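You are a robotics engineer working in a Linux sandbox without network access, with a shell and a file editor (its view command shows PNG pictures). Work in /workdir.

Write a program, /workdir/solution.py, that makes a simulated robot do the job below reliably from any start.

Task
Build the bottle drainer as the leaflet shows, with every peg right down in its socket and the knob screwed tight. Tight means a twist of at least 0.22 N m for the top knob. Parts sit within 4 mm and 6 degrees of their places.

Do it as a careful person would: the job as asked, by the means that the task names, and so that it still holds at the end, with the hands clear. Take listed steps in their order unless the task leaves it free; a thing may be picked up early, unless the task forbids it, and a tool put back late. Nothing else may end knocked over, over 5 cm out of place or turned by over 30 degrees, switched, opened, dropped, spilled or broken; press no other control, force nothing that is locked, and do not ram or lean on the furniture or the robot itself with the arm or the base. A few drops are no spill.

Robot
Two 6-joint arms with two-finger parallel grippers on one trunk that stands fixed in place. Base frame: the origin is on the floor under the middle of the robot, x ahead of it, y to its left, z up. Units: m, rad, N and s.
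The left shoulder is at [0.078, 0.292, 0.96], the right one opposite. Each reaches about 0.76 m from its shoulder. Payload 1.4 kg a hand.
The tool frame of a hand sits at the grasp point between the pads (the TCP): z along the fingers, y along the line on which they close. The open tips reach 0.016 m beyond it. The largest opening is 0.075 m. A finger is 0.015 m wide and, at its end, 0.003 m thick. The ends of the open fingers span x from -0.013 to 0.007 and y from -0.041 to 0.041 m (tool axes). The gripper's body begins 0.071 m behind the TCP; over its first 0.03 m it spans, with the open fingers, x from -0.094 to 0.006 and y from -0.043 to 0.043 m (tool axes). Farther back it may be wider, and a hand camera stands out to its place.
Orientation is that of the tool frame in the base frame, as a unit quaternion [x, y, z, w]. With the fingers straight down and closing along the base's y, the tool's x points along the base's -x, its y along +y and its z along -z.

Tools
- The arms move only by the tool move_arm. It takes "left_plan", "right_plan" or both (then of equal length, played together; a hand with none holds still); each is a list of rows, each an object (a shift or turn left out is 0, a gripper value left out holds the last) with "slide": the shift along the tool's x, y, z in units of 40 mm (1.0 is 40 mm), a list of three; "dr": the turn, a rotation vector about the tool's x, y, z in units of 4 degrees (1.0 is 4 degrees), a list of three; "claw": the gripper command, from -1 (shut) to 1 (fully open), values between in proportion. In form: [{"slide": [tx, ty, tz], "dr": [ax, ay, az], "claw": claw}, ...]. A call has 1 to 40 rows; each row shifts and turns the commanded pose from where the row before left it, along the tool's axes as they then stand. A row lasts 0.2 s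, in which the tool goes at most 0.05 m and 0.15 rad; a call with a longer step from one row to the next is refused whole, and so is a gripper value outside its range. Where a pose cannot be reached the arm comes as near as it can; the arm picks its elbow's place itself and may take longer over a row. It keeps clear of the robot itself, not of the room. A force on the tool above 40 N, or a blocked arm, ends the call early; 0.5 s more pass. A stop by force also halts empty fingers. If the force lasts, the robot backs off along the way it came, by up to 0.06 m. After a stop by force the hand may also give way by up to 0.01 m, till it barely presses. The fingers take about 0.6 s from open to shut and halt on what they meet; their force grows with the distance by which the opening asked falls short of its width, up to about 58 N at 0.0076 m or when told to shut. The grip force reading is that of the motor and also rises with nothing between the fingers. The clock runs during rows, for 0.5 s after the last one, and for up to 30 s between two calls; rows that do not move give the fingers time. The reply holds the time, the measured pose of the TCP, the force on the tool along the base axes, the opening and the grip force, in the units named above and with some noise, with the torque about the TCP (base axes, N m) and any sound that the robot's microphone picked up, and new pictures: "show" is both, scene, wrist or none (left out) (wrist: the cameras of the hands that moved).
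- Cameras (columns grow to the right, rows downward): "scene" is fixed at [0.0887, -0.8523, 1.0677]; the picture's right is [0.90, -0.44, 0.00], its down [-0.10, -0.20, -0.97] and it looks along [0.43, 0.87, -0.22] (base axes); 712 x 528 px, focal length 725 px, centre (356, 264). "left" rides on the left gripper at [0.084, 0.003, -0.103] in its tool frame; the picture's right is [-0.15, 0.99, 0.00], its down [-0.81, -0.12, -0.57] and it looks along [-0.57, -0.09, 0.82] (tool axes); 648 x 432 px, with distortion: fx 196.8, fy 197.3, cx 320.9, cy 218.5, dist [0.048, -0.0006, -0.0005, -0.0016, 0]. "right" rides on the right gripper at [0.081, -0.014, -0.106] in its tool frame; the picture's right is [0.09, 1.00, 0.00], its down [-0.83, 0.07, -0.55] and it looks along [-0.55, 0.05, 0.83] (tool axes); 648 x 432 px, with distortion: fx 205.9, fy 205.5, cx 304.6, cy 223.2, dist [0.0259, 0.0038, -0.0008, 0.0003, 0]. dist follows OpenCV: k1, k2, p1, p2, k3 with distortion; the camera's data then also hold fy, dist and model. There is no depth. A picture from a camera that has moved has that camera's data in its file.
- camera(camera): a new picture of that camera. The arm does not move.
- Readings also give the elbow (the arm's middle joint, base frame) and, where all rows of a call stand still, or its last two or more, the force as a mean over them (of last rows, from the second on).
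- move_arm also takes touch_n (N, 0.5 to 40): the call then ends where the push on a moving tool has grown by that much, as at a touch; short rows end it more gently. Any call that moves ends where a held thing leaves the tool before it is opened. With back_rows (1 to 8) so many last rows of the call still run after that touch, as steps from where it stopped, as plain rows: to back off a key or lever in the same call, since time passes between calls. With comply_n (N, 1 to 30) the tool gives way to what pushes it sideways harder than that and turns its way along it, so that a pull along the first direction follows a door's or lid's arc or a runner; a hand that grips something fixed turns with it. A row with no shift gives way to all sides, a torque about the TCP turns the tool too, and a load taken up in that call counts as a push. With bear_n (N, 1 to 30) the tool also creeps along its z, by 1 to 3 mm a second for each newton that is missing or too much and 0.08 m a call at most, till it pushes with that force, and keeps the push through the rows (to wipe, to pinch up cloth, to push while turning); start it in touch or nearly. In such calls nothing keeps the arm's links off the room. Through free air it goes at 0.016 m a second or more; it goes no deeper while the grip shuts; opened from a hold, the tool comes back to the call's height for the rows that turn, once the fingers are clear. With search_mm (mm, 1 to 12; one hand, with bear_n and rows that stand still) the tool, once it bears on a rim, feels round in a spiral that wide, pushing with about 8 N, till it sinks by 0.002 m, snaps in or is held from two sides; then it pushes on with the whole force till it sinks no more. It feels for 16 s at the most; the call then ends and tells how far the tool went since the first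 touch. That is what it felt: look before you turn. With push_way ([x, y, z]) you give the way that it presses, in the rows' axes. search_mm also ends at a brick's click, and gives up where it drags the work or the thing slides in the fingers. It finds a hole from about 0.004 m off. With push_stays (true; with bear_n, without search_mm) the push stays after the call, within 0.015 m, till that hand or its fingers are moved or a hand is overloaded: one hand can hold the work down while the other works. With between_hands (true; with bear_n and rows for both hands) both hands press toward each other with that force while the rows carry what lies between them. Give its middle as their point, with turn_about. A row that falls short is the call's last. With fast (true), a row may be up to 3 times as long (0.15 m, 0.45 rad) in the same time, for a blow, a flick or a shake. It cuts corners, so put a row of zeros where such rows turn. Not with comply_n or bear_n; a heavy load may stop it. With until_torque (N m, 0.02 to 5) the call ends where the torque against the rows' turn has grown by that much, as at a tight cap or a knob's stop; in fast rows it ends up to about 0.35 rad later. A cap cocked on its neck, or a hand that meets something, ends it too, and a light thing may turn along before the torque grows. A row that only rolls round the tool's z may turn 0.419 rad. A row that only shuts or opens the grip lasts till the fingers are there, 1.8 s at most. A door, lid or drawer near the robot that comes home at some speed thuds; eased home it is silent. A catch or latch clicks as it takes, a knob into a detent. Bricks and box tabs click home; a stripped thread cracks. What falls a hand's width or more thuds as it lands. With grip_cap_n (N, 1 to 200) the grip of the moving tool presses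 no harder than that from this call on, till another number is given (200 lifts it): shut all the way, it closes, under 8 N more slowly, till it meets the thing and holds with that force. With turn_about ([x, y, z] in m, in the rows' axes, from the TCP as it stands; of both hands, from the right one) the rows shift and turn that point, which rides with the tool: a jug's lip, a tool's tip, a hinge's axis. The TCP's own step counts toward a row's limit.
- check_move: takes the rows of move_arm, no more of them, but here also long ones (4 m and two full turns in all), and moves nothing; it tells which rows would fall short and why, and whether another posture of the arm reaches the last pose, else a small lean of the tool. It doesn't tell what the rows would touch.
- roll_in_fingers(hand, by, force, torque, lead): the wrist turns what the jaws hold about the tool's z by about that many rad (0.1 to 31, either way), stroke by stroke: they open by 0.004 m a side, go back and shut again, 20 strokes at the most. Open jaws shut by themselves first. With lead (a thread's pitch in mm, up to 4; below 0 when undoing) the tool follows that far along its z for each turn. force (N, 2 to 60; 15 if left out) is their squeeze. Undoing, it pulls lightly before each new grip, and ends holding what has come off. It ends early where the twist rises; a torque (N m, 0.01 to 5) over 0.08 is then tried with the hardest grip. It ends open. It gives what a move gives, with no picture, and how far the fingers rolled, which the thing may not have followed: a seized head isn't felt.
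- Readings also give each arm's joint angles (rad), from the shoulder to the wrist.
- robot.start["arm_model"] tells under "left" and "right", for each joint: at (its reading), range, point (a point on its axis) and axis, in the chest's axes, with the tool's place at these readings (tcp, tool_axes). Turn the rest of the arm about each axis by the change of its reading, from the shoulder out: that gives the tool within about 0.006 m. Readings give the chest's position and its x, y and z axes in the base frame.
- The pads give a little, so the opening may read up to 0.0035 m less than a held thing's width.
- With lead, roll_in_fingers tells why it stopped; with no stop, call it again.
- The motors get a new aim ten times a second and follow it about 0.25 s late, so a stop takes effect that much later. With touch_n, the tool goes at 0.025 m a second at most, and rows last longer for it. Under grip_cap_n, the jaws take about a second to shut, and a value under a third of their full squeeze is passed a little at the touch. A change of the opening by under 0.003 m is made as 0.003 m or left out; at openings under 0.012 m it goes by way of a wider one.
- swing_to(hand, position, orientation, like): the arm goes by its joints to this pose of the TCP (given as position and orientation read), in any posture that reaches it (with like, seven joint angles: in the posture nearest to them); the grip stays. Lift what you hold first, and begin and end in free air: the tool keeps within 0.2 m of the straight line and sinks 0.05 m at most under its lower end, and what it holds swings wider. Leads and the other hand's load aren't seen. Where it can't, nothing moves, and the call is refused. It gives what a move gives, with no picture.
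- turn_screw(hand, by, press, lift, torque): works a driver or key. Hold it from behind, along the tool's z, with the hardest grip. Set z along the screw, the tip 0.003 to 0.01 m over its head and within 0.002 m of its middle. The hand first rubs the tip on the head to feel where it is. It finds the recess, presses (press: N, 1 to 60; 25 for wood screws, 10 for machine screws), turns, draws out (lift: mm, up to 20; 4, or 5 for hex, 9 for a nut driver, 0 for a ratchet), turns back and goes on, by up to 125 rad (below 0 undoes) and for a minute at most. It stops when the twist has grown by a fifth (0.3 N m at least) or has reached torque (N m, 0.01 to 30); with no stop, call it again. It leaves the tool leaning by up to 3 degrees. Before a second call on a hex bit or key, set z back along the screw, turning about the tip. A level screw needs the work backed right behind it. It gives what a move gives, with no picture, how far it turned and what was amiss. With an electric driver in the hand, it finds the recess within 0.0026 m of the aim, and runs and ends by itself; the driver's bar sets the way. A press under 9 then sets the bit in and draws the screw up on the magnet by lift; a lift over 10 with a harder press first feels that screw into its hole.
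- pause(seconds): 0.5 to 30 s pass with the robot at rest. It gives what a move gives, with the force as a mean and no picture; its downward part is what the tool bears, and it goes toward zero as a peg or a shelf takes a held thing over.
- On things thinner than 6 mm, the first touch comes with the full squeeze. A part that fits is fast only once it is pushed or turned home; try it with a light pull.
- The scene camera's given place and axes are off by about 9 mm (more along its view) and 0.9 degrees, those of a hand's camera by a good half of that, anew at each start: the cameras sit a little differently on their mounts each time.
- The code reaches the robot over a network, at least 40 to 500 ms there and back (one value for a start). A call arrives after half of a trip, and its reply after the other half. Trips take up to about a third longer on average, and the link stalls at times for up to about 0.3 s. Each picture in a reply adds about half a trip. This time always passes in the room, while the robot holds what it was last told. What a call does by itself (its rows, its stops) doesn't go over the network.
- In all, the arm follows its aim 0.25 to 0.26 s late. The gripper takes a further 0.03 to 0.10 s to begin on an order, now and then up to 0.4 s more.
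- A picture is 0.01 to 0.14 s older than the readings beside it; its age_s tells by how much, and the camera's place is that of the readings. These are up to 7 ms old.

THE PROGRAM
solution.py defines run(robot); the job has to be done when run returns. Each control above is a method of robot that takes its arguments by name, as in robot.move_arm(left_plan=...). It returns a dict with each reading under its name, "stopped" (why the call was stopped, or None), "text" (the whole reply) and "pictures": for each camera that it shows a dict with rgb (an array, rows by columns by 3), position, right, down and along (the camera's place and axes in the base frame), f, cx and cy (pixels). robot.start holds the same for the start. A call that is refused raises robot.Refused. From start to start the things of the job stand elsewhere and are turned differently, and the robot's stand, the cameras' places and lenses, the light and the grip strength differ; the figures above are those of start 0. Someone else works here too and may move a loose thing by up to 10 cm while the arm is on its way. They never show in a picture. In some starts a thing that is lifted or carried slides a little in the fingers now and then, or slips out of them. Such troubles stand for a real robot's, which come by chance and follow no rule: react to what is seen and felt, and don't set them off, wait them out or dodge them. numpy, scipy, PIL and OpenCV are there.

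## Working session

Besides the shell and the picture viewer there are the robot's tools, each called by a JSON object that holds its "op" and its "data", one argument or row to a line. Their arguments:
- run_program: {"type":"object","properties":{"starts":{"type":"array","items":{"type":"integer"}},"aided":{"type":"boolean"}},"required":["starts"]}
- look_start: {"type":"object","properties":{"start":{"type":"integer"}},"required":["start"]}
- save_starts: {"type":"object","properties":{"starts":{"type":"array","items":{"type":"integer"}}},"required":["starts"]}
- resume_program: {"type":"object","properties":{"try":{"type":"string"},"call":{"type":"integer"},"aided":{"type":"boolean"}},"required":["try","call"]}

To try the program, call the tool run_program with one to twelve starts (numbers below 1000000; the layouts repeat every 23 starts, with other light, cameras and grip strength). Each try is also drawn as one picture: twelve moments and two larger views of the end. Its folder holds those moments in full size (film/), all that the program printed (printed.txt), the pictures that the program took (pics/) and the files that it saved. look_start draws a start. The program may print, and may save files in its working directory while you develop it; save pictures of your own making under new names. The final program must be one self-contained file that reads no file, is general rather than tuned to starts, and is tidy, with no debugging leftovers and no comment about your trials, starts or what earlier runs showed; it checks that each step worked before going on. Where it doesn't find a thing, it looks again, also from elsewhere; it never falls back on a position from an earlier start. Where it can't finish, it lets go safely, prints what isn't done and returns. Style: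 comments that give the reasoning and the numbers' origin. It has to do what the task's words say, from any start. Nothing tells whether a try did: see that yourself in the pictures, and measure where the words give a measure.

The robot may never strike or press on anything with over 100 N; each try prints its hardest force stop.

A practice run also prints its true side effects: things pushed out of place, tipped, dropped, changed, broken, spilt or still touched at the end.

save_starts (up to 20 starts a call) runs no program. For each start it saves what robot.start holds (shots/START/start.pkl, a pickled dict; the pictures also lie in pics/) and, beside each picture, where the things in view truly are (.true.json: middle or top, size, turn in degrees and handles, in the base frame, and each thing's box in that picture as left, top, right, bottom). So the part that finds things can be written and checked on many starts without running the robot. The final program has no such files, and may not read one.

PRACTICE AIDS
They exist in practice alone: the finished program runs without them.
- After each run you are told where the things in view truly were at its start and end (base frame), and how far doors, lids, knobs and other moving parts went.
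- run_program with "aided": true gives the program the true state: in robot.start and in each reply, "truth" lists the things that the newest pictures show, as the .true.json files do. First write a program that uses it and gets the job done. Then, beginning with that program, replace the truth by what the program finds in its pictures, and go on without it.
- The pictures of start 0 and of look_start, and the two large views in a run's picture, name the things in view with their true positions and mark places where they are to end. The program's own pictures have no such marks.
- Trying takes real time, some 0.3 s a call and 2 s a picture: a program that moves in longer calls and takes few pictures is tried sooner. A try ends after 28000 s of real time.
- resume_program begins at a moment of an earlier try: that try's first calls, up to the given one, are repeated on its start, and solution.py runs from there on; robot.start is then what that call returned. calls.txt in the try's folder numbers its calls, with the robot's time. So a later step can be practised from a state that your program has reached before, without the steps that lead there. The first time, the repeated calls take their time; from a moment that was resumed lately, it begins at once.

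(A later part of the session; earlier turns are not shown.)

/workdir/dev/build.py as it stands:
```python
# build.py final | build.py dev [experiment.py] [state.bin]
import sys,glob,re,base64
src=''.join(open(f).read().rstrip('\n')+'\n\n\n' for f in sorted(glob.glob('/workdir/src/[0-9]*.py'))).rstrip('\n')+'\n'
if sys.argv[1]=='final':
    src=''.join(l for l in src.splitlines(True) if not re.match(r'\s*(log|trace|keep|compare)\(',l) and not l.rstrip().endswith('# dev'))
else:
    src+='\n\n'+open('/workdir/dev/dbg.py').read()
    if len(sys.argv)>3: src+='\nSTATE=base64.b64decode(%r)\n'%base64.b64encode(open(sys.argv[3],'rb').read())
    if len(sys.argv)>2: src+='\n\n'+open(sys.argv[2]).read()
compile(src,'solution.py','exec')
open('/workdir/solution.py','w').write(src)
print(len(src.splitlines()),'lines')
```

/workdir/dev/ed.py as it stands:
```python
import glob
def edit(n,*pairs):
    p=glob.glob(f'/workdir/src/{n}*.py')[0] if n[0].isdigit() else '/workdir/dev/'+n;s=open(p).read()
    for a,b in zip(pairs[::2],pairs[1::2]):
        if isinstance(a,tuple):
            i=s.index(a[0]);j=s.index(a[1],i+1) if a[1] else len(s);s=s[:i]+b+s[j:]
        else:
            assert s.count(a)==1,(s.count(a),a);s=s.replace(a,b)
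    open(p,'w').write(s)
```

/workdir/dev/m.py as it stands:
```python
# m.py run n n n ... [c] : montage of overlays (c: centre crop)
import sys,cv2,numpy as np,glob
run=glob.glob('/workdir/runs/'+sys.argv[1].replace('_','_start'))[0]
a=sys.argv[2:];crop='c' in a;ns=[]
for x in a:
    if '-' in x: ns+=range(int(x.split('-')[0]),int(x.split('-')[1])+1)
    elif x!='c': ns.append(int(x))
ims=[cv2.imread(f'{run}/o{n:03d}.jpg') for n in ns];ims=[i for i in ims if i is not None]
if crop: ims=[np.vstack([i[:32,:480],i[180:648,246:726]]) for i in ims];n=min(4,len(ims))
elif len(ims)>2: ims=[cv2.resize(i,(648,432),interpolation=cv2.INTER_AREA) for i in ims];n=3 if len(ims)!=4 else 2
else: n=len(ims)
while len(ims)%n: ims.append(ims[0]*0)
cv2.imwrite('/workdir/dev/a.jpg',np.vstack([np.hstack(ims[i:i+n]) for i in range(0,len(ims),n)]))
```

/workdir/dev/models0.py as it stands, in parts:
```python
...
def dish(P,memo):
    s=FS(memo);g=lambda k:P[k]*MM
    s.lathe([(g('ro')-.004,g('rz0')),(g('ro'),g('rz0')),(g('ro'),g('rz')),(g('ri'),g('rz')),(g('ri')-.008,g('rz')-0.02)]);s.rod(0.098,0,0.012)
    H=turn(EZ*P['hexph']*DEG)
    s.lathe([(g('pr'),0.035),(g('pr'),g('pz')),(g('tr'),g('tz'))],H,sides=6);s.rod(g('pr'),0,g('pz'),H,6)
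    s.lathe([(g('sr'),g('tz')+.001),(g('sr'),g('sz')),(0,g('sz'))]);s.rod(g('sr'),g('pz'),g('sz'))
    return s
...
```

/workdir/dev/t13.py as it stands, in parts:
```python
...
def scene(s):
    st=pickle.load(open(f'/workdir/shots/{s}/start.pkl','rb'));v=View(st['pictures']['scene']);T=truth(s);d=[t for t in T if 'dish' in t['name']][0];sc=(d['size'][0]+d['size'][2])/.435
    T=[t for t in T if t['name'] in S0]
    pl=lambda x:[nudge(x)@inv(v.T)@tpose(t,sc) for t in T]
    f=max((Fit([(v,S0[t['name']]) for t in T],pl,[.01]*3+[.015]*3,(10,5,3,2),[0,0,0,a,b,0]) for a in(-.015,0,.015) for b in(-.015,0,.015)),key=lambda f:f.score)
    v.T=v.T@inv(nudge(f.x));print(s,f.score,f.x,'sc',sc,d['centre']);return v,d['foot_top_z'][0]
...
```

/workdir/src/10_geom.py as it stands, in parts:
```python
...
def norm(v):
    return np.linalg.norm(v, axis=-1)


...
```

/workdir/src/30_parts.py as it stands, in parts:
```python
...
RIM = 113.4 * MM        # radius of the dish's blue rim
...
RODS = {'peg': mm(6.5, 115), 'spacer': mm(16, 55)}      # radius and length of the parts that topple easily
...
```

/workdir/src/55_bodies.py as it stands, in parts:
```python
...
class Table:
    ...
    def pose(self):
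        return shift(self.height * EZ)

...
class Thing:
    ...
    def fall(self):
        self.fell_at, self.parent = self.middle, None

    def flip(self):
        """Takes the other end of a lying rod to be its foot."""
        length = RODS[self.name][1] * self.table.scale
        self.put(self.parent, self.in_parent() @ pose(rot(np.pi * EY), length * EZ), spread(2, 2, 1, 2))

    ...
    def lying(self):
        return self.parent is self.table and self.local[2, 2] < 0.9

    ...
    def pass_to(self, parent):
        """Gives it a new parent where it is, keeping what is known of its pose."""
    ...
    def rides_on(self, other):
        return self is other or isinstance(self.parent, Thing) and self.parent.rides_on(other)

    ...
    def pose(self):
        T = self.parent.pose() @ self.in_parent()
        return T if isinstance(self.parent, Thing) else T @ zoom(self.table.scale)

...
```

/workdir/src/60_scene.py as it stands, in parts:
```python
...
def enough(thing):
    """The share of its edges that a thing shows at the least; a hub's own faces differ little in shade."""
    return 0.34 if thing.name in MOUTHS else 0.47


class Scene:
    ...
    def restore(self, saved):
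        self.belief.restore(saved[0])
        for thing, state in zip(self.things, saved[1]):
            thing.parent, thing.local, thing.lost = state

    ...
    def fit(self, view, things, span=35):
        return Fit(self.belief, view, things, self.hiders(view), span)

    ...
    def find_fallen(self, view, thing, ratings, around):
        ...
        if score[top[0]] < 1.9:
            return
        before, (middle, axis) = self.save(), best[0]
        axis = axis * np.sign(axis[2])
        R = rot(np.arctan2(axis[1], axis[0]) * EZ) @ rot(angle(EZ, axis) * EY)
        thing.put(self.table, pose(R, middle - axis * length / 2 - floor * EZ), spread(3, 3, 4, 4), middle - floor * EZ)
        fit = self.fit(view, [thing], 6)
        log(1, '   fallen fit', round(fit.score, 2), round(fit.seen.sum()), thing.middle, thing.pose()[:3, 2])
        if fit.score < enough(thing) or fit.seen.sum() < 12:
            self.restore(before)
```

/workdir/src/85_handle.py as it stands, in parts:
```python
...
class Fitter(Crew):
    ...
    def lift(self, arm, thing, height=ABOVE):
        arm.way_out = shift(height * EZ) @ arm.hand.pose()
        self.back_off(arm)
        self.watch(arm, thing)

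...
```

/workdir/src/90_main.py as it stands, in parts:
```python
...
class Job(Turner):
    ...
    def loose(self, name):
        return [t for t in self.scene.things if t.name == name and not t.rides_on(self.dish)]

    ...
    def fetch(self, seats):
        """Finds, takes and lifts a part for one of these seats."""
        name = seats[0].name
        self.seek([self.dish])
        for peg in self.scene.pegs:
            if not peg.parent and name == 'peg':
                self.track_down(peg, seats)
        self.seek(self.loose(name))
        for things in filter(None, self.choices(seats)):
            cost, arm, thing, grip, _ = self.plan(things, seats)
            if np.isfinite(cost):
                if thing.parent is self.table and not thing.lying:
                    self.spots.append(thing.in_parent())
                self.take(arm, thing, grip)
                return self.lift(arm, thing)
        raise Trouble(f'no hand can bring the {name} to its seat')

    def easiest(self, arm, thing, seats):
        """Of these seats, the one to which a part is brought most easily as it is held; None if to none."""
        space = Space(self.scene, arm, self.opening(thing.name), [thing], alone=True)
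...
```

View /workdir/dev/a.jpg

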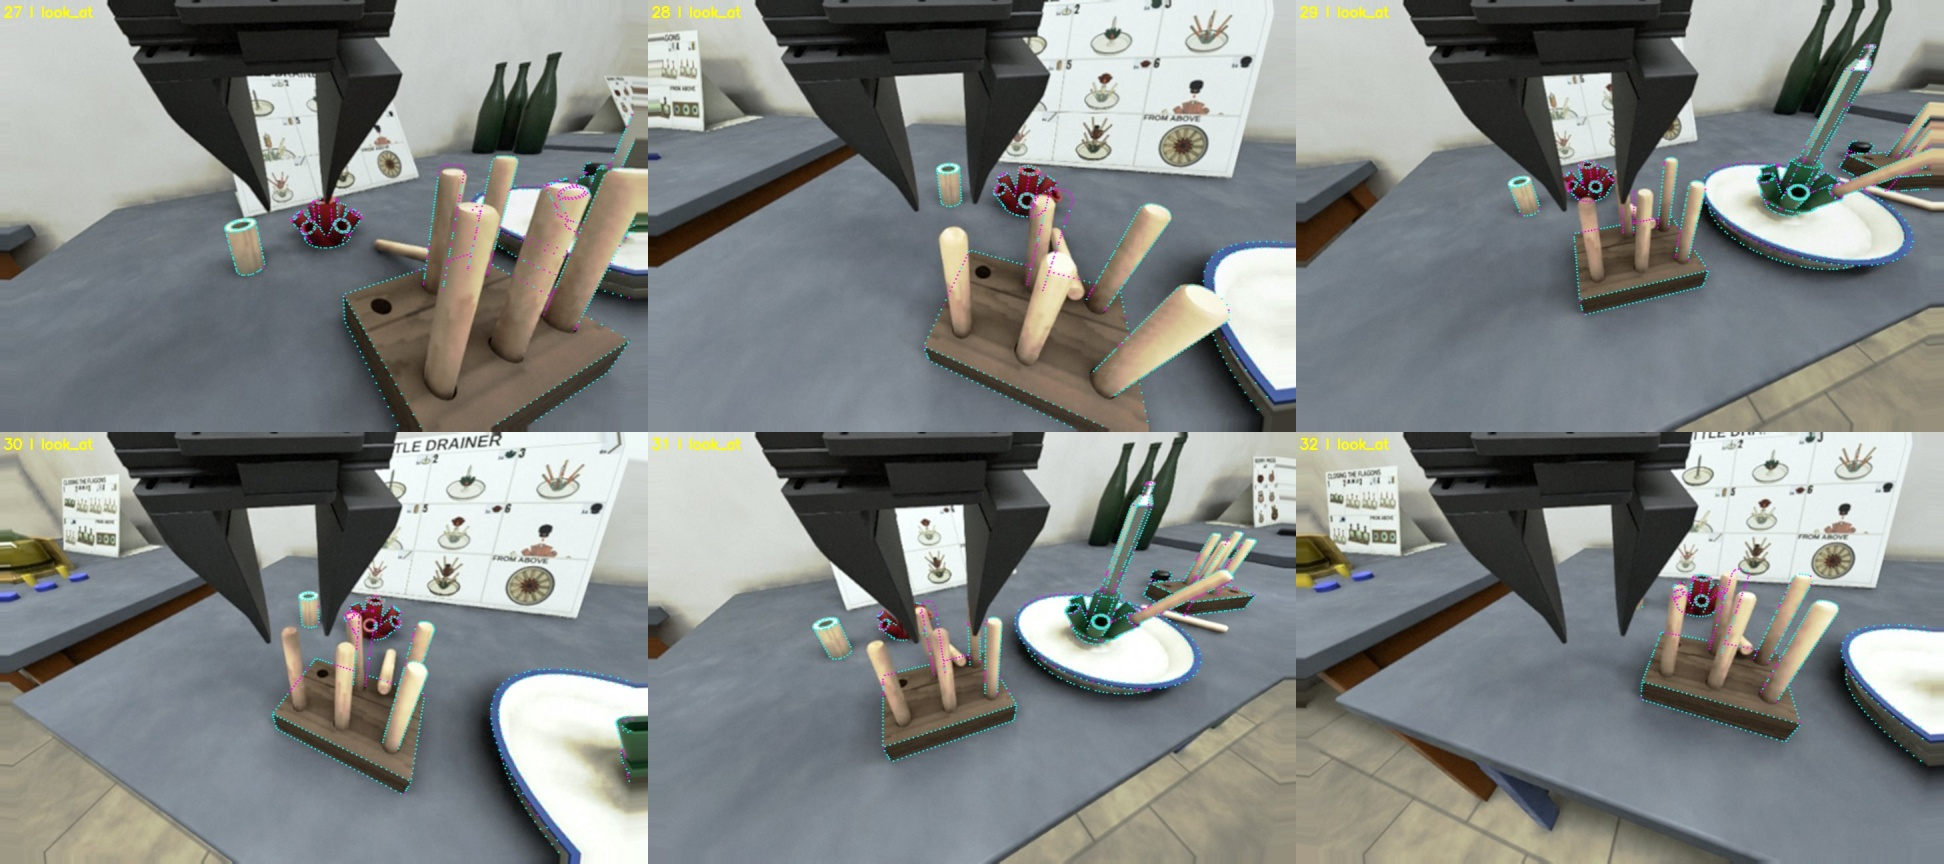

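```bash
cd /workdir/dev; python m.py 031_48 36 37 38 41 44 45; grep -E "fallen" ../runs/031_start{47,49,50,51,52,53}/dbg.txt | cut -c9-150
```

```text
031_start47/dbg.txt:   fallen 3 2.74 [ 0.49  -0.355  0.809] [-0.003 -0.073 -0.997]
031_start47/dbg.txt:   fallen fit 0.74 47 [ 0.492 -0.357  0.81 ] [-0.045  0.072  1.026]
031_start49/dbg.txt:   fallen 3 2.64 [0.483 0.077 0.736] [-0.94   0.334  0.069]
031_start49/dbg.txt:   fallen fit 0.94 47 [0.485 0.075 0.736] [-0.932  0.326  0.072]
031_start50/dbg.txt:   fallen 3 2.97 [ 0.653 -0.296  0.732] [0.933 0.345 0.105]
031_start50/dbg.txt:   fallen fit 0.68 49 [ 0.647 -0.298  0.731] [0.857 0.429 0.023]
031_start51/dbg.txt:   fallen 3 2.48 [0.395 0.174 0.808] [ 0.03  0.   -1.  ]
031_start51/dbg.txt:   fallen fit 0.65 77 [0.396 0.174 0.808] [0.002 0.021 1.023]
031_start52/dbg.txt:   fallen 3 1.66 [0.583 0.001 0.767] [-0.183 -0.948  0.26 ]
031_start52/dbg.txt:   fallen 4 2.01 [0.604 0.032 0.736] [-0.135 -0.984  0.114]
031_start52/dbg.txt:   fallen fit 0.0 1 [0.604 0.032 0.736] [-0.135 -0.989  0.114]
031_start52/dbg.txt:   fallen 3 1.56 [0.602 0.014 0.738] [ 0.167  0.98  -0.111]
031_start52/dbg.txt:   fallen 4 2.03 [0.603 0.033 0.737] [-0.117 -0.989  0.093]
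031_start52/dbg.txt:   fallen fit 0.0 2 [0.603 0.033 0.737] [-0.117 -0.993  0.094]
031_start52/dbg.txt:   fallen 3 1.6 [0.603 0.016 0.741] [ 0.137  0.987 -0.078]
031_start52/dbg.txt:   fallen 4 2.17 [0.607 0.034 0.738] [-0.135 -0.983  0.126]
031_start52/dbg.txt:   fallen fit 0.0 2 [0.607 0.034 0.738] [-0.136 -0.987  0.126]
031_start52/dbg.txt:   fallen 3 1.51 [0.588 0.02  0.755] [0.005 1.    0.021]
031_start52/dbg.txt:   fallen 4 2.08 [ 0.579 -0.023  0.762] [ 0.388  0.905 -0.176]
031_start52/dbg.txt:   fallen fit 0.37 40 [ 0.582 -0.023  0.765] [-0.406 -0.894  0.214]
031_start52/dbg.txt:   fallen 3 1.65 [ 0.513 -0.054  0.804] [ 0.678  0.68  -0.28 ]
031_start52/dbg.txt:   fallen 4 2.03 [0.605 0.004 0.738] [ 0.356  0.93  -0.09 ]
031_start52/dbg.txt:   fallen fit 0.0 2 [0.605 0.004 0.738] [-0.358 -0.935  0.09 ]
031_start52/dbg.txt:   fallen 5 1.29 [0.551 0.431 0.876] [-0.761 -0.269  0.59 ]
031_start52/dbg.txt:   fallen 5 2.1 [0.786 0.287 0.745] [-0.534 -0.82   0.207]
031_start52/dbg.txt:   fallen fit 0.45 43 [0.785 0.287 0.742] [-0.481 -0.831  0.296]
031_start52/dbg.txt:   fallen 5 2.17 [0.736 0.13  0.762] [-0.744  0.363  0.56 ]
031_start52/dbg.txt:   fallen fit 0.26 20 [0.735 0.129 0.763] [-0.782  0.36   0.518]
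031_start52/dbg.txt:   fallen 5 2.63 [0.76  0.261 0.753] [-0.858  0.37   0.356]
031_start52/dbg.txt:   fallen fit 0.26 33 [0.761 0.262 0.753] [-0.933  0.325  0.181]
031_start52/dbg.txt:   fallen 5 2.98 [0.774 0.251 0.75 ] [ 0.871 -0.419 -0.255]
031_start52/dbg.txt:   fallen fit 0.28 16 [0.771 0.249 0.744] [-0.902  0.402  0.185]
031_start52/dbg.txt:   fallen 5 0.98 [ 0.27  -0.551  0.847] [-0.074 -0.728 -0.682]
031_start52/dbg.txt:   fallen 5 1.96 [ 0.689 -0.322  0.91 ] [-0.361  0.414 -0.836]
031_start52/dbg.txt:   fallen fit 0.0 0 [ 0.689 -0.322  0.91 ] [ 0.363 -0.416  0.84 ]
031_start52/dbg.txt:   fallen 5 2.13 [ 0.563 -0.006  0.77 ] [ 0.68   0.656 -0.327]
031_start52/dbg.txt:   fallen fit 0.53 31 [ 0.563 -0.005  0.769] [-0.652 -0.695  0.318]
031_start53/dbg.txt:   fallen 3 2.87 [0.462 0.058 0.735] [-0.715  0.698  0.021]
031_start53/dbg.txt:   fallen fit 0.74 82 [0.462 0.061 0.731] [-0.908  0.489 -0.034]
```

View /workdir/dev/a.jpg

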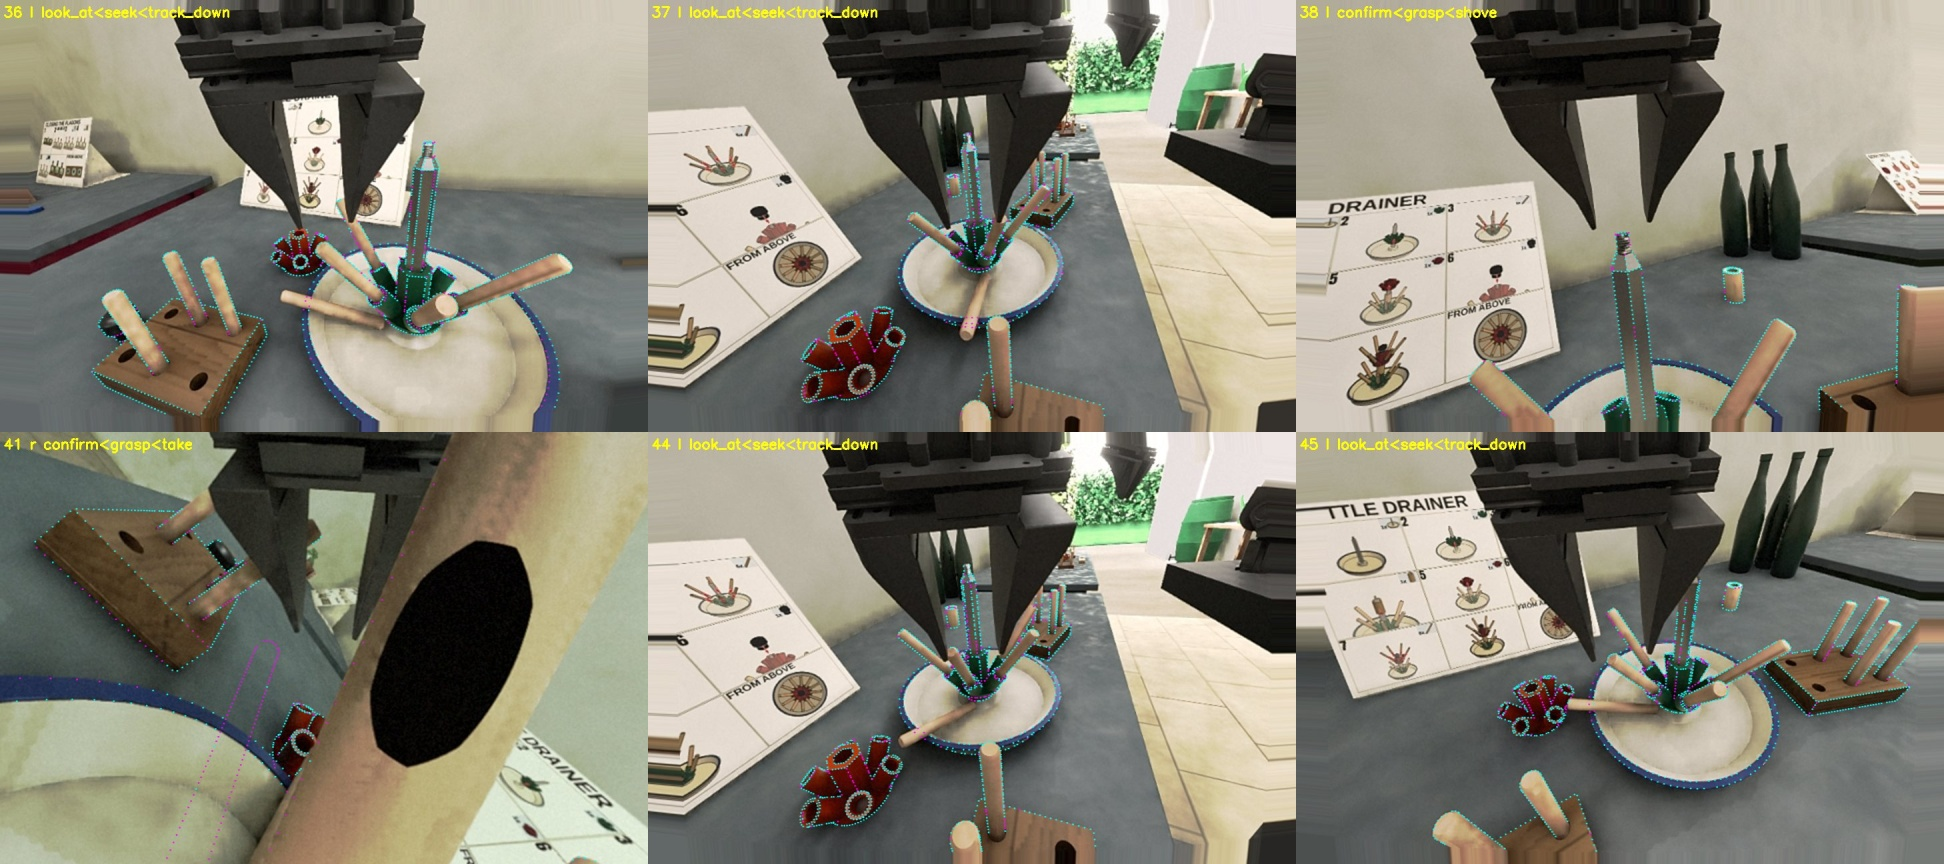

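View /workdir/runs/031_start53/film.png

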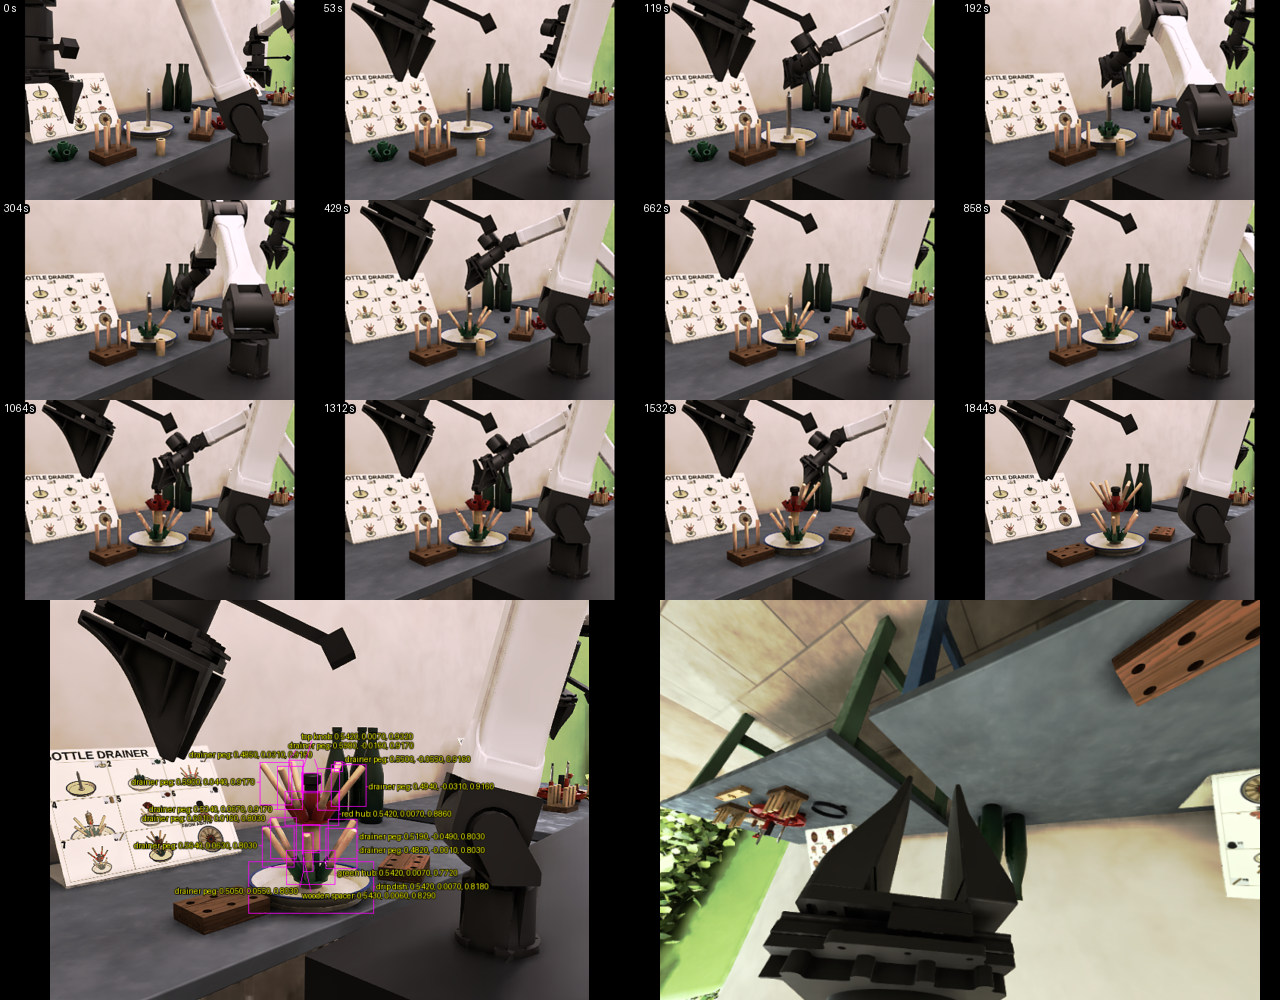

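```bash
cd /workdir/dev; python - <<'E'
from ed import *
edit('55',
'''        self.fell_at, self.parent = self.middle, None
''','''        """Gives it up for lost. Where it was thought to lie tells less than where it first fell."""
        self.fell_at, self.parent = self.fell_at if self.lying else self.middle, None
''',
'''        length = RODS[self.name][1] * self.table.scale
''','''        length = RODS[self.name][1] * (self.table.scale if self.parent is self.table else 1)
''',
'''        return self.parent is self.table and self.local[2, 2] < 0.9''',
'''        return self.base is self.table and self.parent.name in ('table', 'dish') and self.local[2, 2] < 0.9''')
edit('60',
'''        if fit.score < enough(thing) or fit.seen.sum() < 12:
            self.restore(before)
''','''        if fit.score < 0.6 or fit.seen.sum() < 25:
            self.restore(before)
        elif norm((middle - self.dish.pose()[:3, 3])[:2]) < RIM * self.table.scale:
            thing.pass_to(self.dish)
''')
edit('90',
'''        return [t for t in self.scene.things if t.name == name and not t.rides_on(self.dish)]''',
'''        fitted = [seat.part for seat in itertools.chain(self.stack.values(), *self.sockets.values())]
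        return [t for t in self.scene.things if t.name == name and t not in fitted]''',
'''                return self.lift(arm, thing)
''','''                return self.lift(arm, thing)
        for thing in self.loose(name):
            if thing.lying:     # something else may have been taken for it
                thing.fall()
''')
E
grep -n "rides_on(self.dish)\|\.part\b" ../src/*.py | cut -c1-170
```

```text
../src/85_handle.py:28:        self.part, self.checked, self.repairs = None, False, 0
../src/85_handle.py:60:        self.part, self.checked = thing, False
../src/85_handle.py:73:        return self.offset(self.part)[2] + self.depth
../src/85_handle.py:336:        thing, before = seat.part, self.scene.save()
../src/88_turn.py:79:        knob = seat.part
../src/88_turn.py:139:        solids = merge(t.shape.placed(t.pose()) for t in self.scene.known() if not t.rides_on(self.dish))
../src/90_main.py:36:        fitted = [seat.part for seat in itertools.chain(self.stack.values(), *self.sockets.values())]
../src/90_main.py:64:            handle = next(t for t in (self.scene.knob, self.scene.red, self.dish) if t.rides_on(self.dish))
../src/90_main.py:148:            free = [seat for seat in seats if not seat.part]
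../src/90_main.py:167:        thing, heights = seat.part, []
../src/90_main.py:182:            seat.part = None
../src/90_main.py:190:        seat.part, self.over = None, seat
```

```bash
cd /workdir; python dev/build.py dev
```

```text
2598 lines
```

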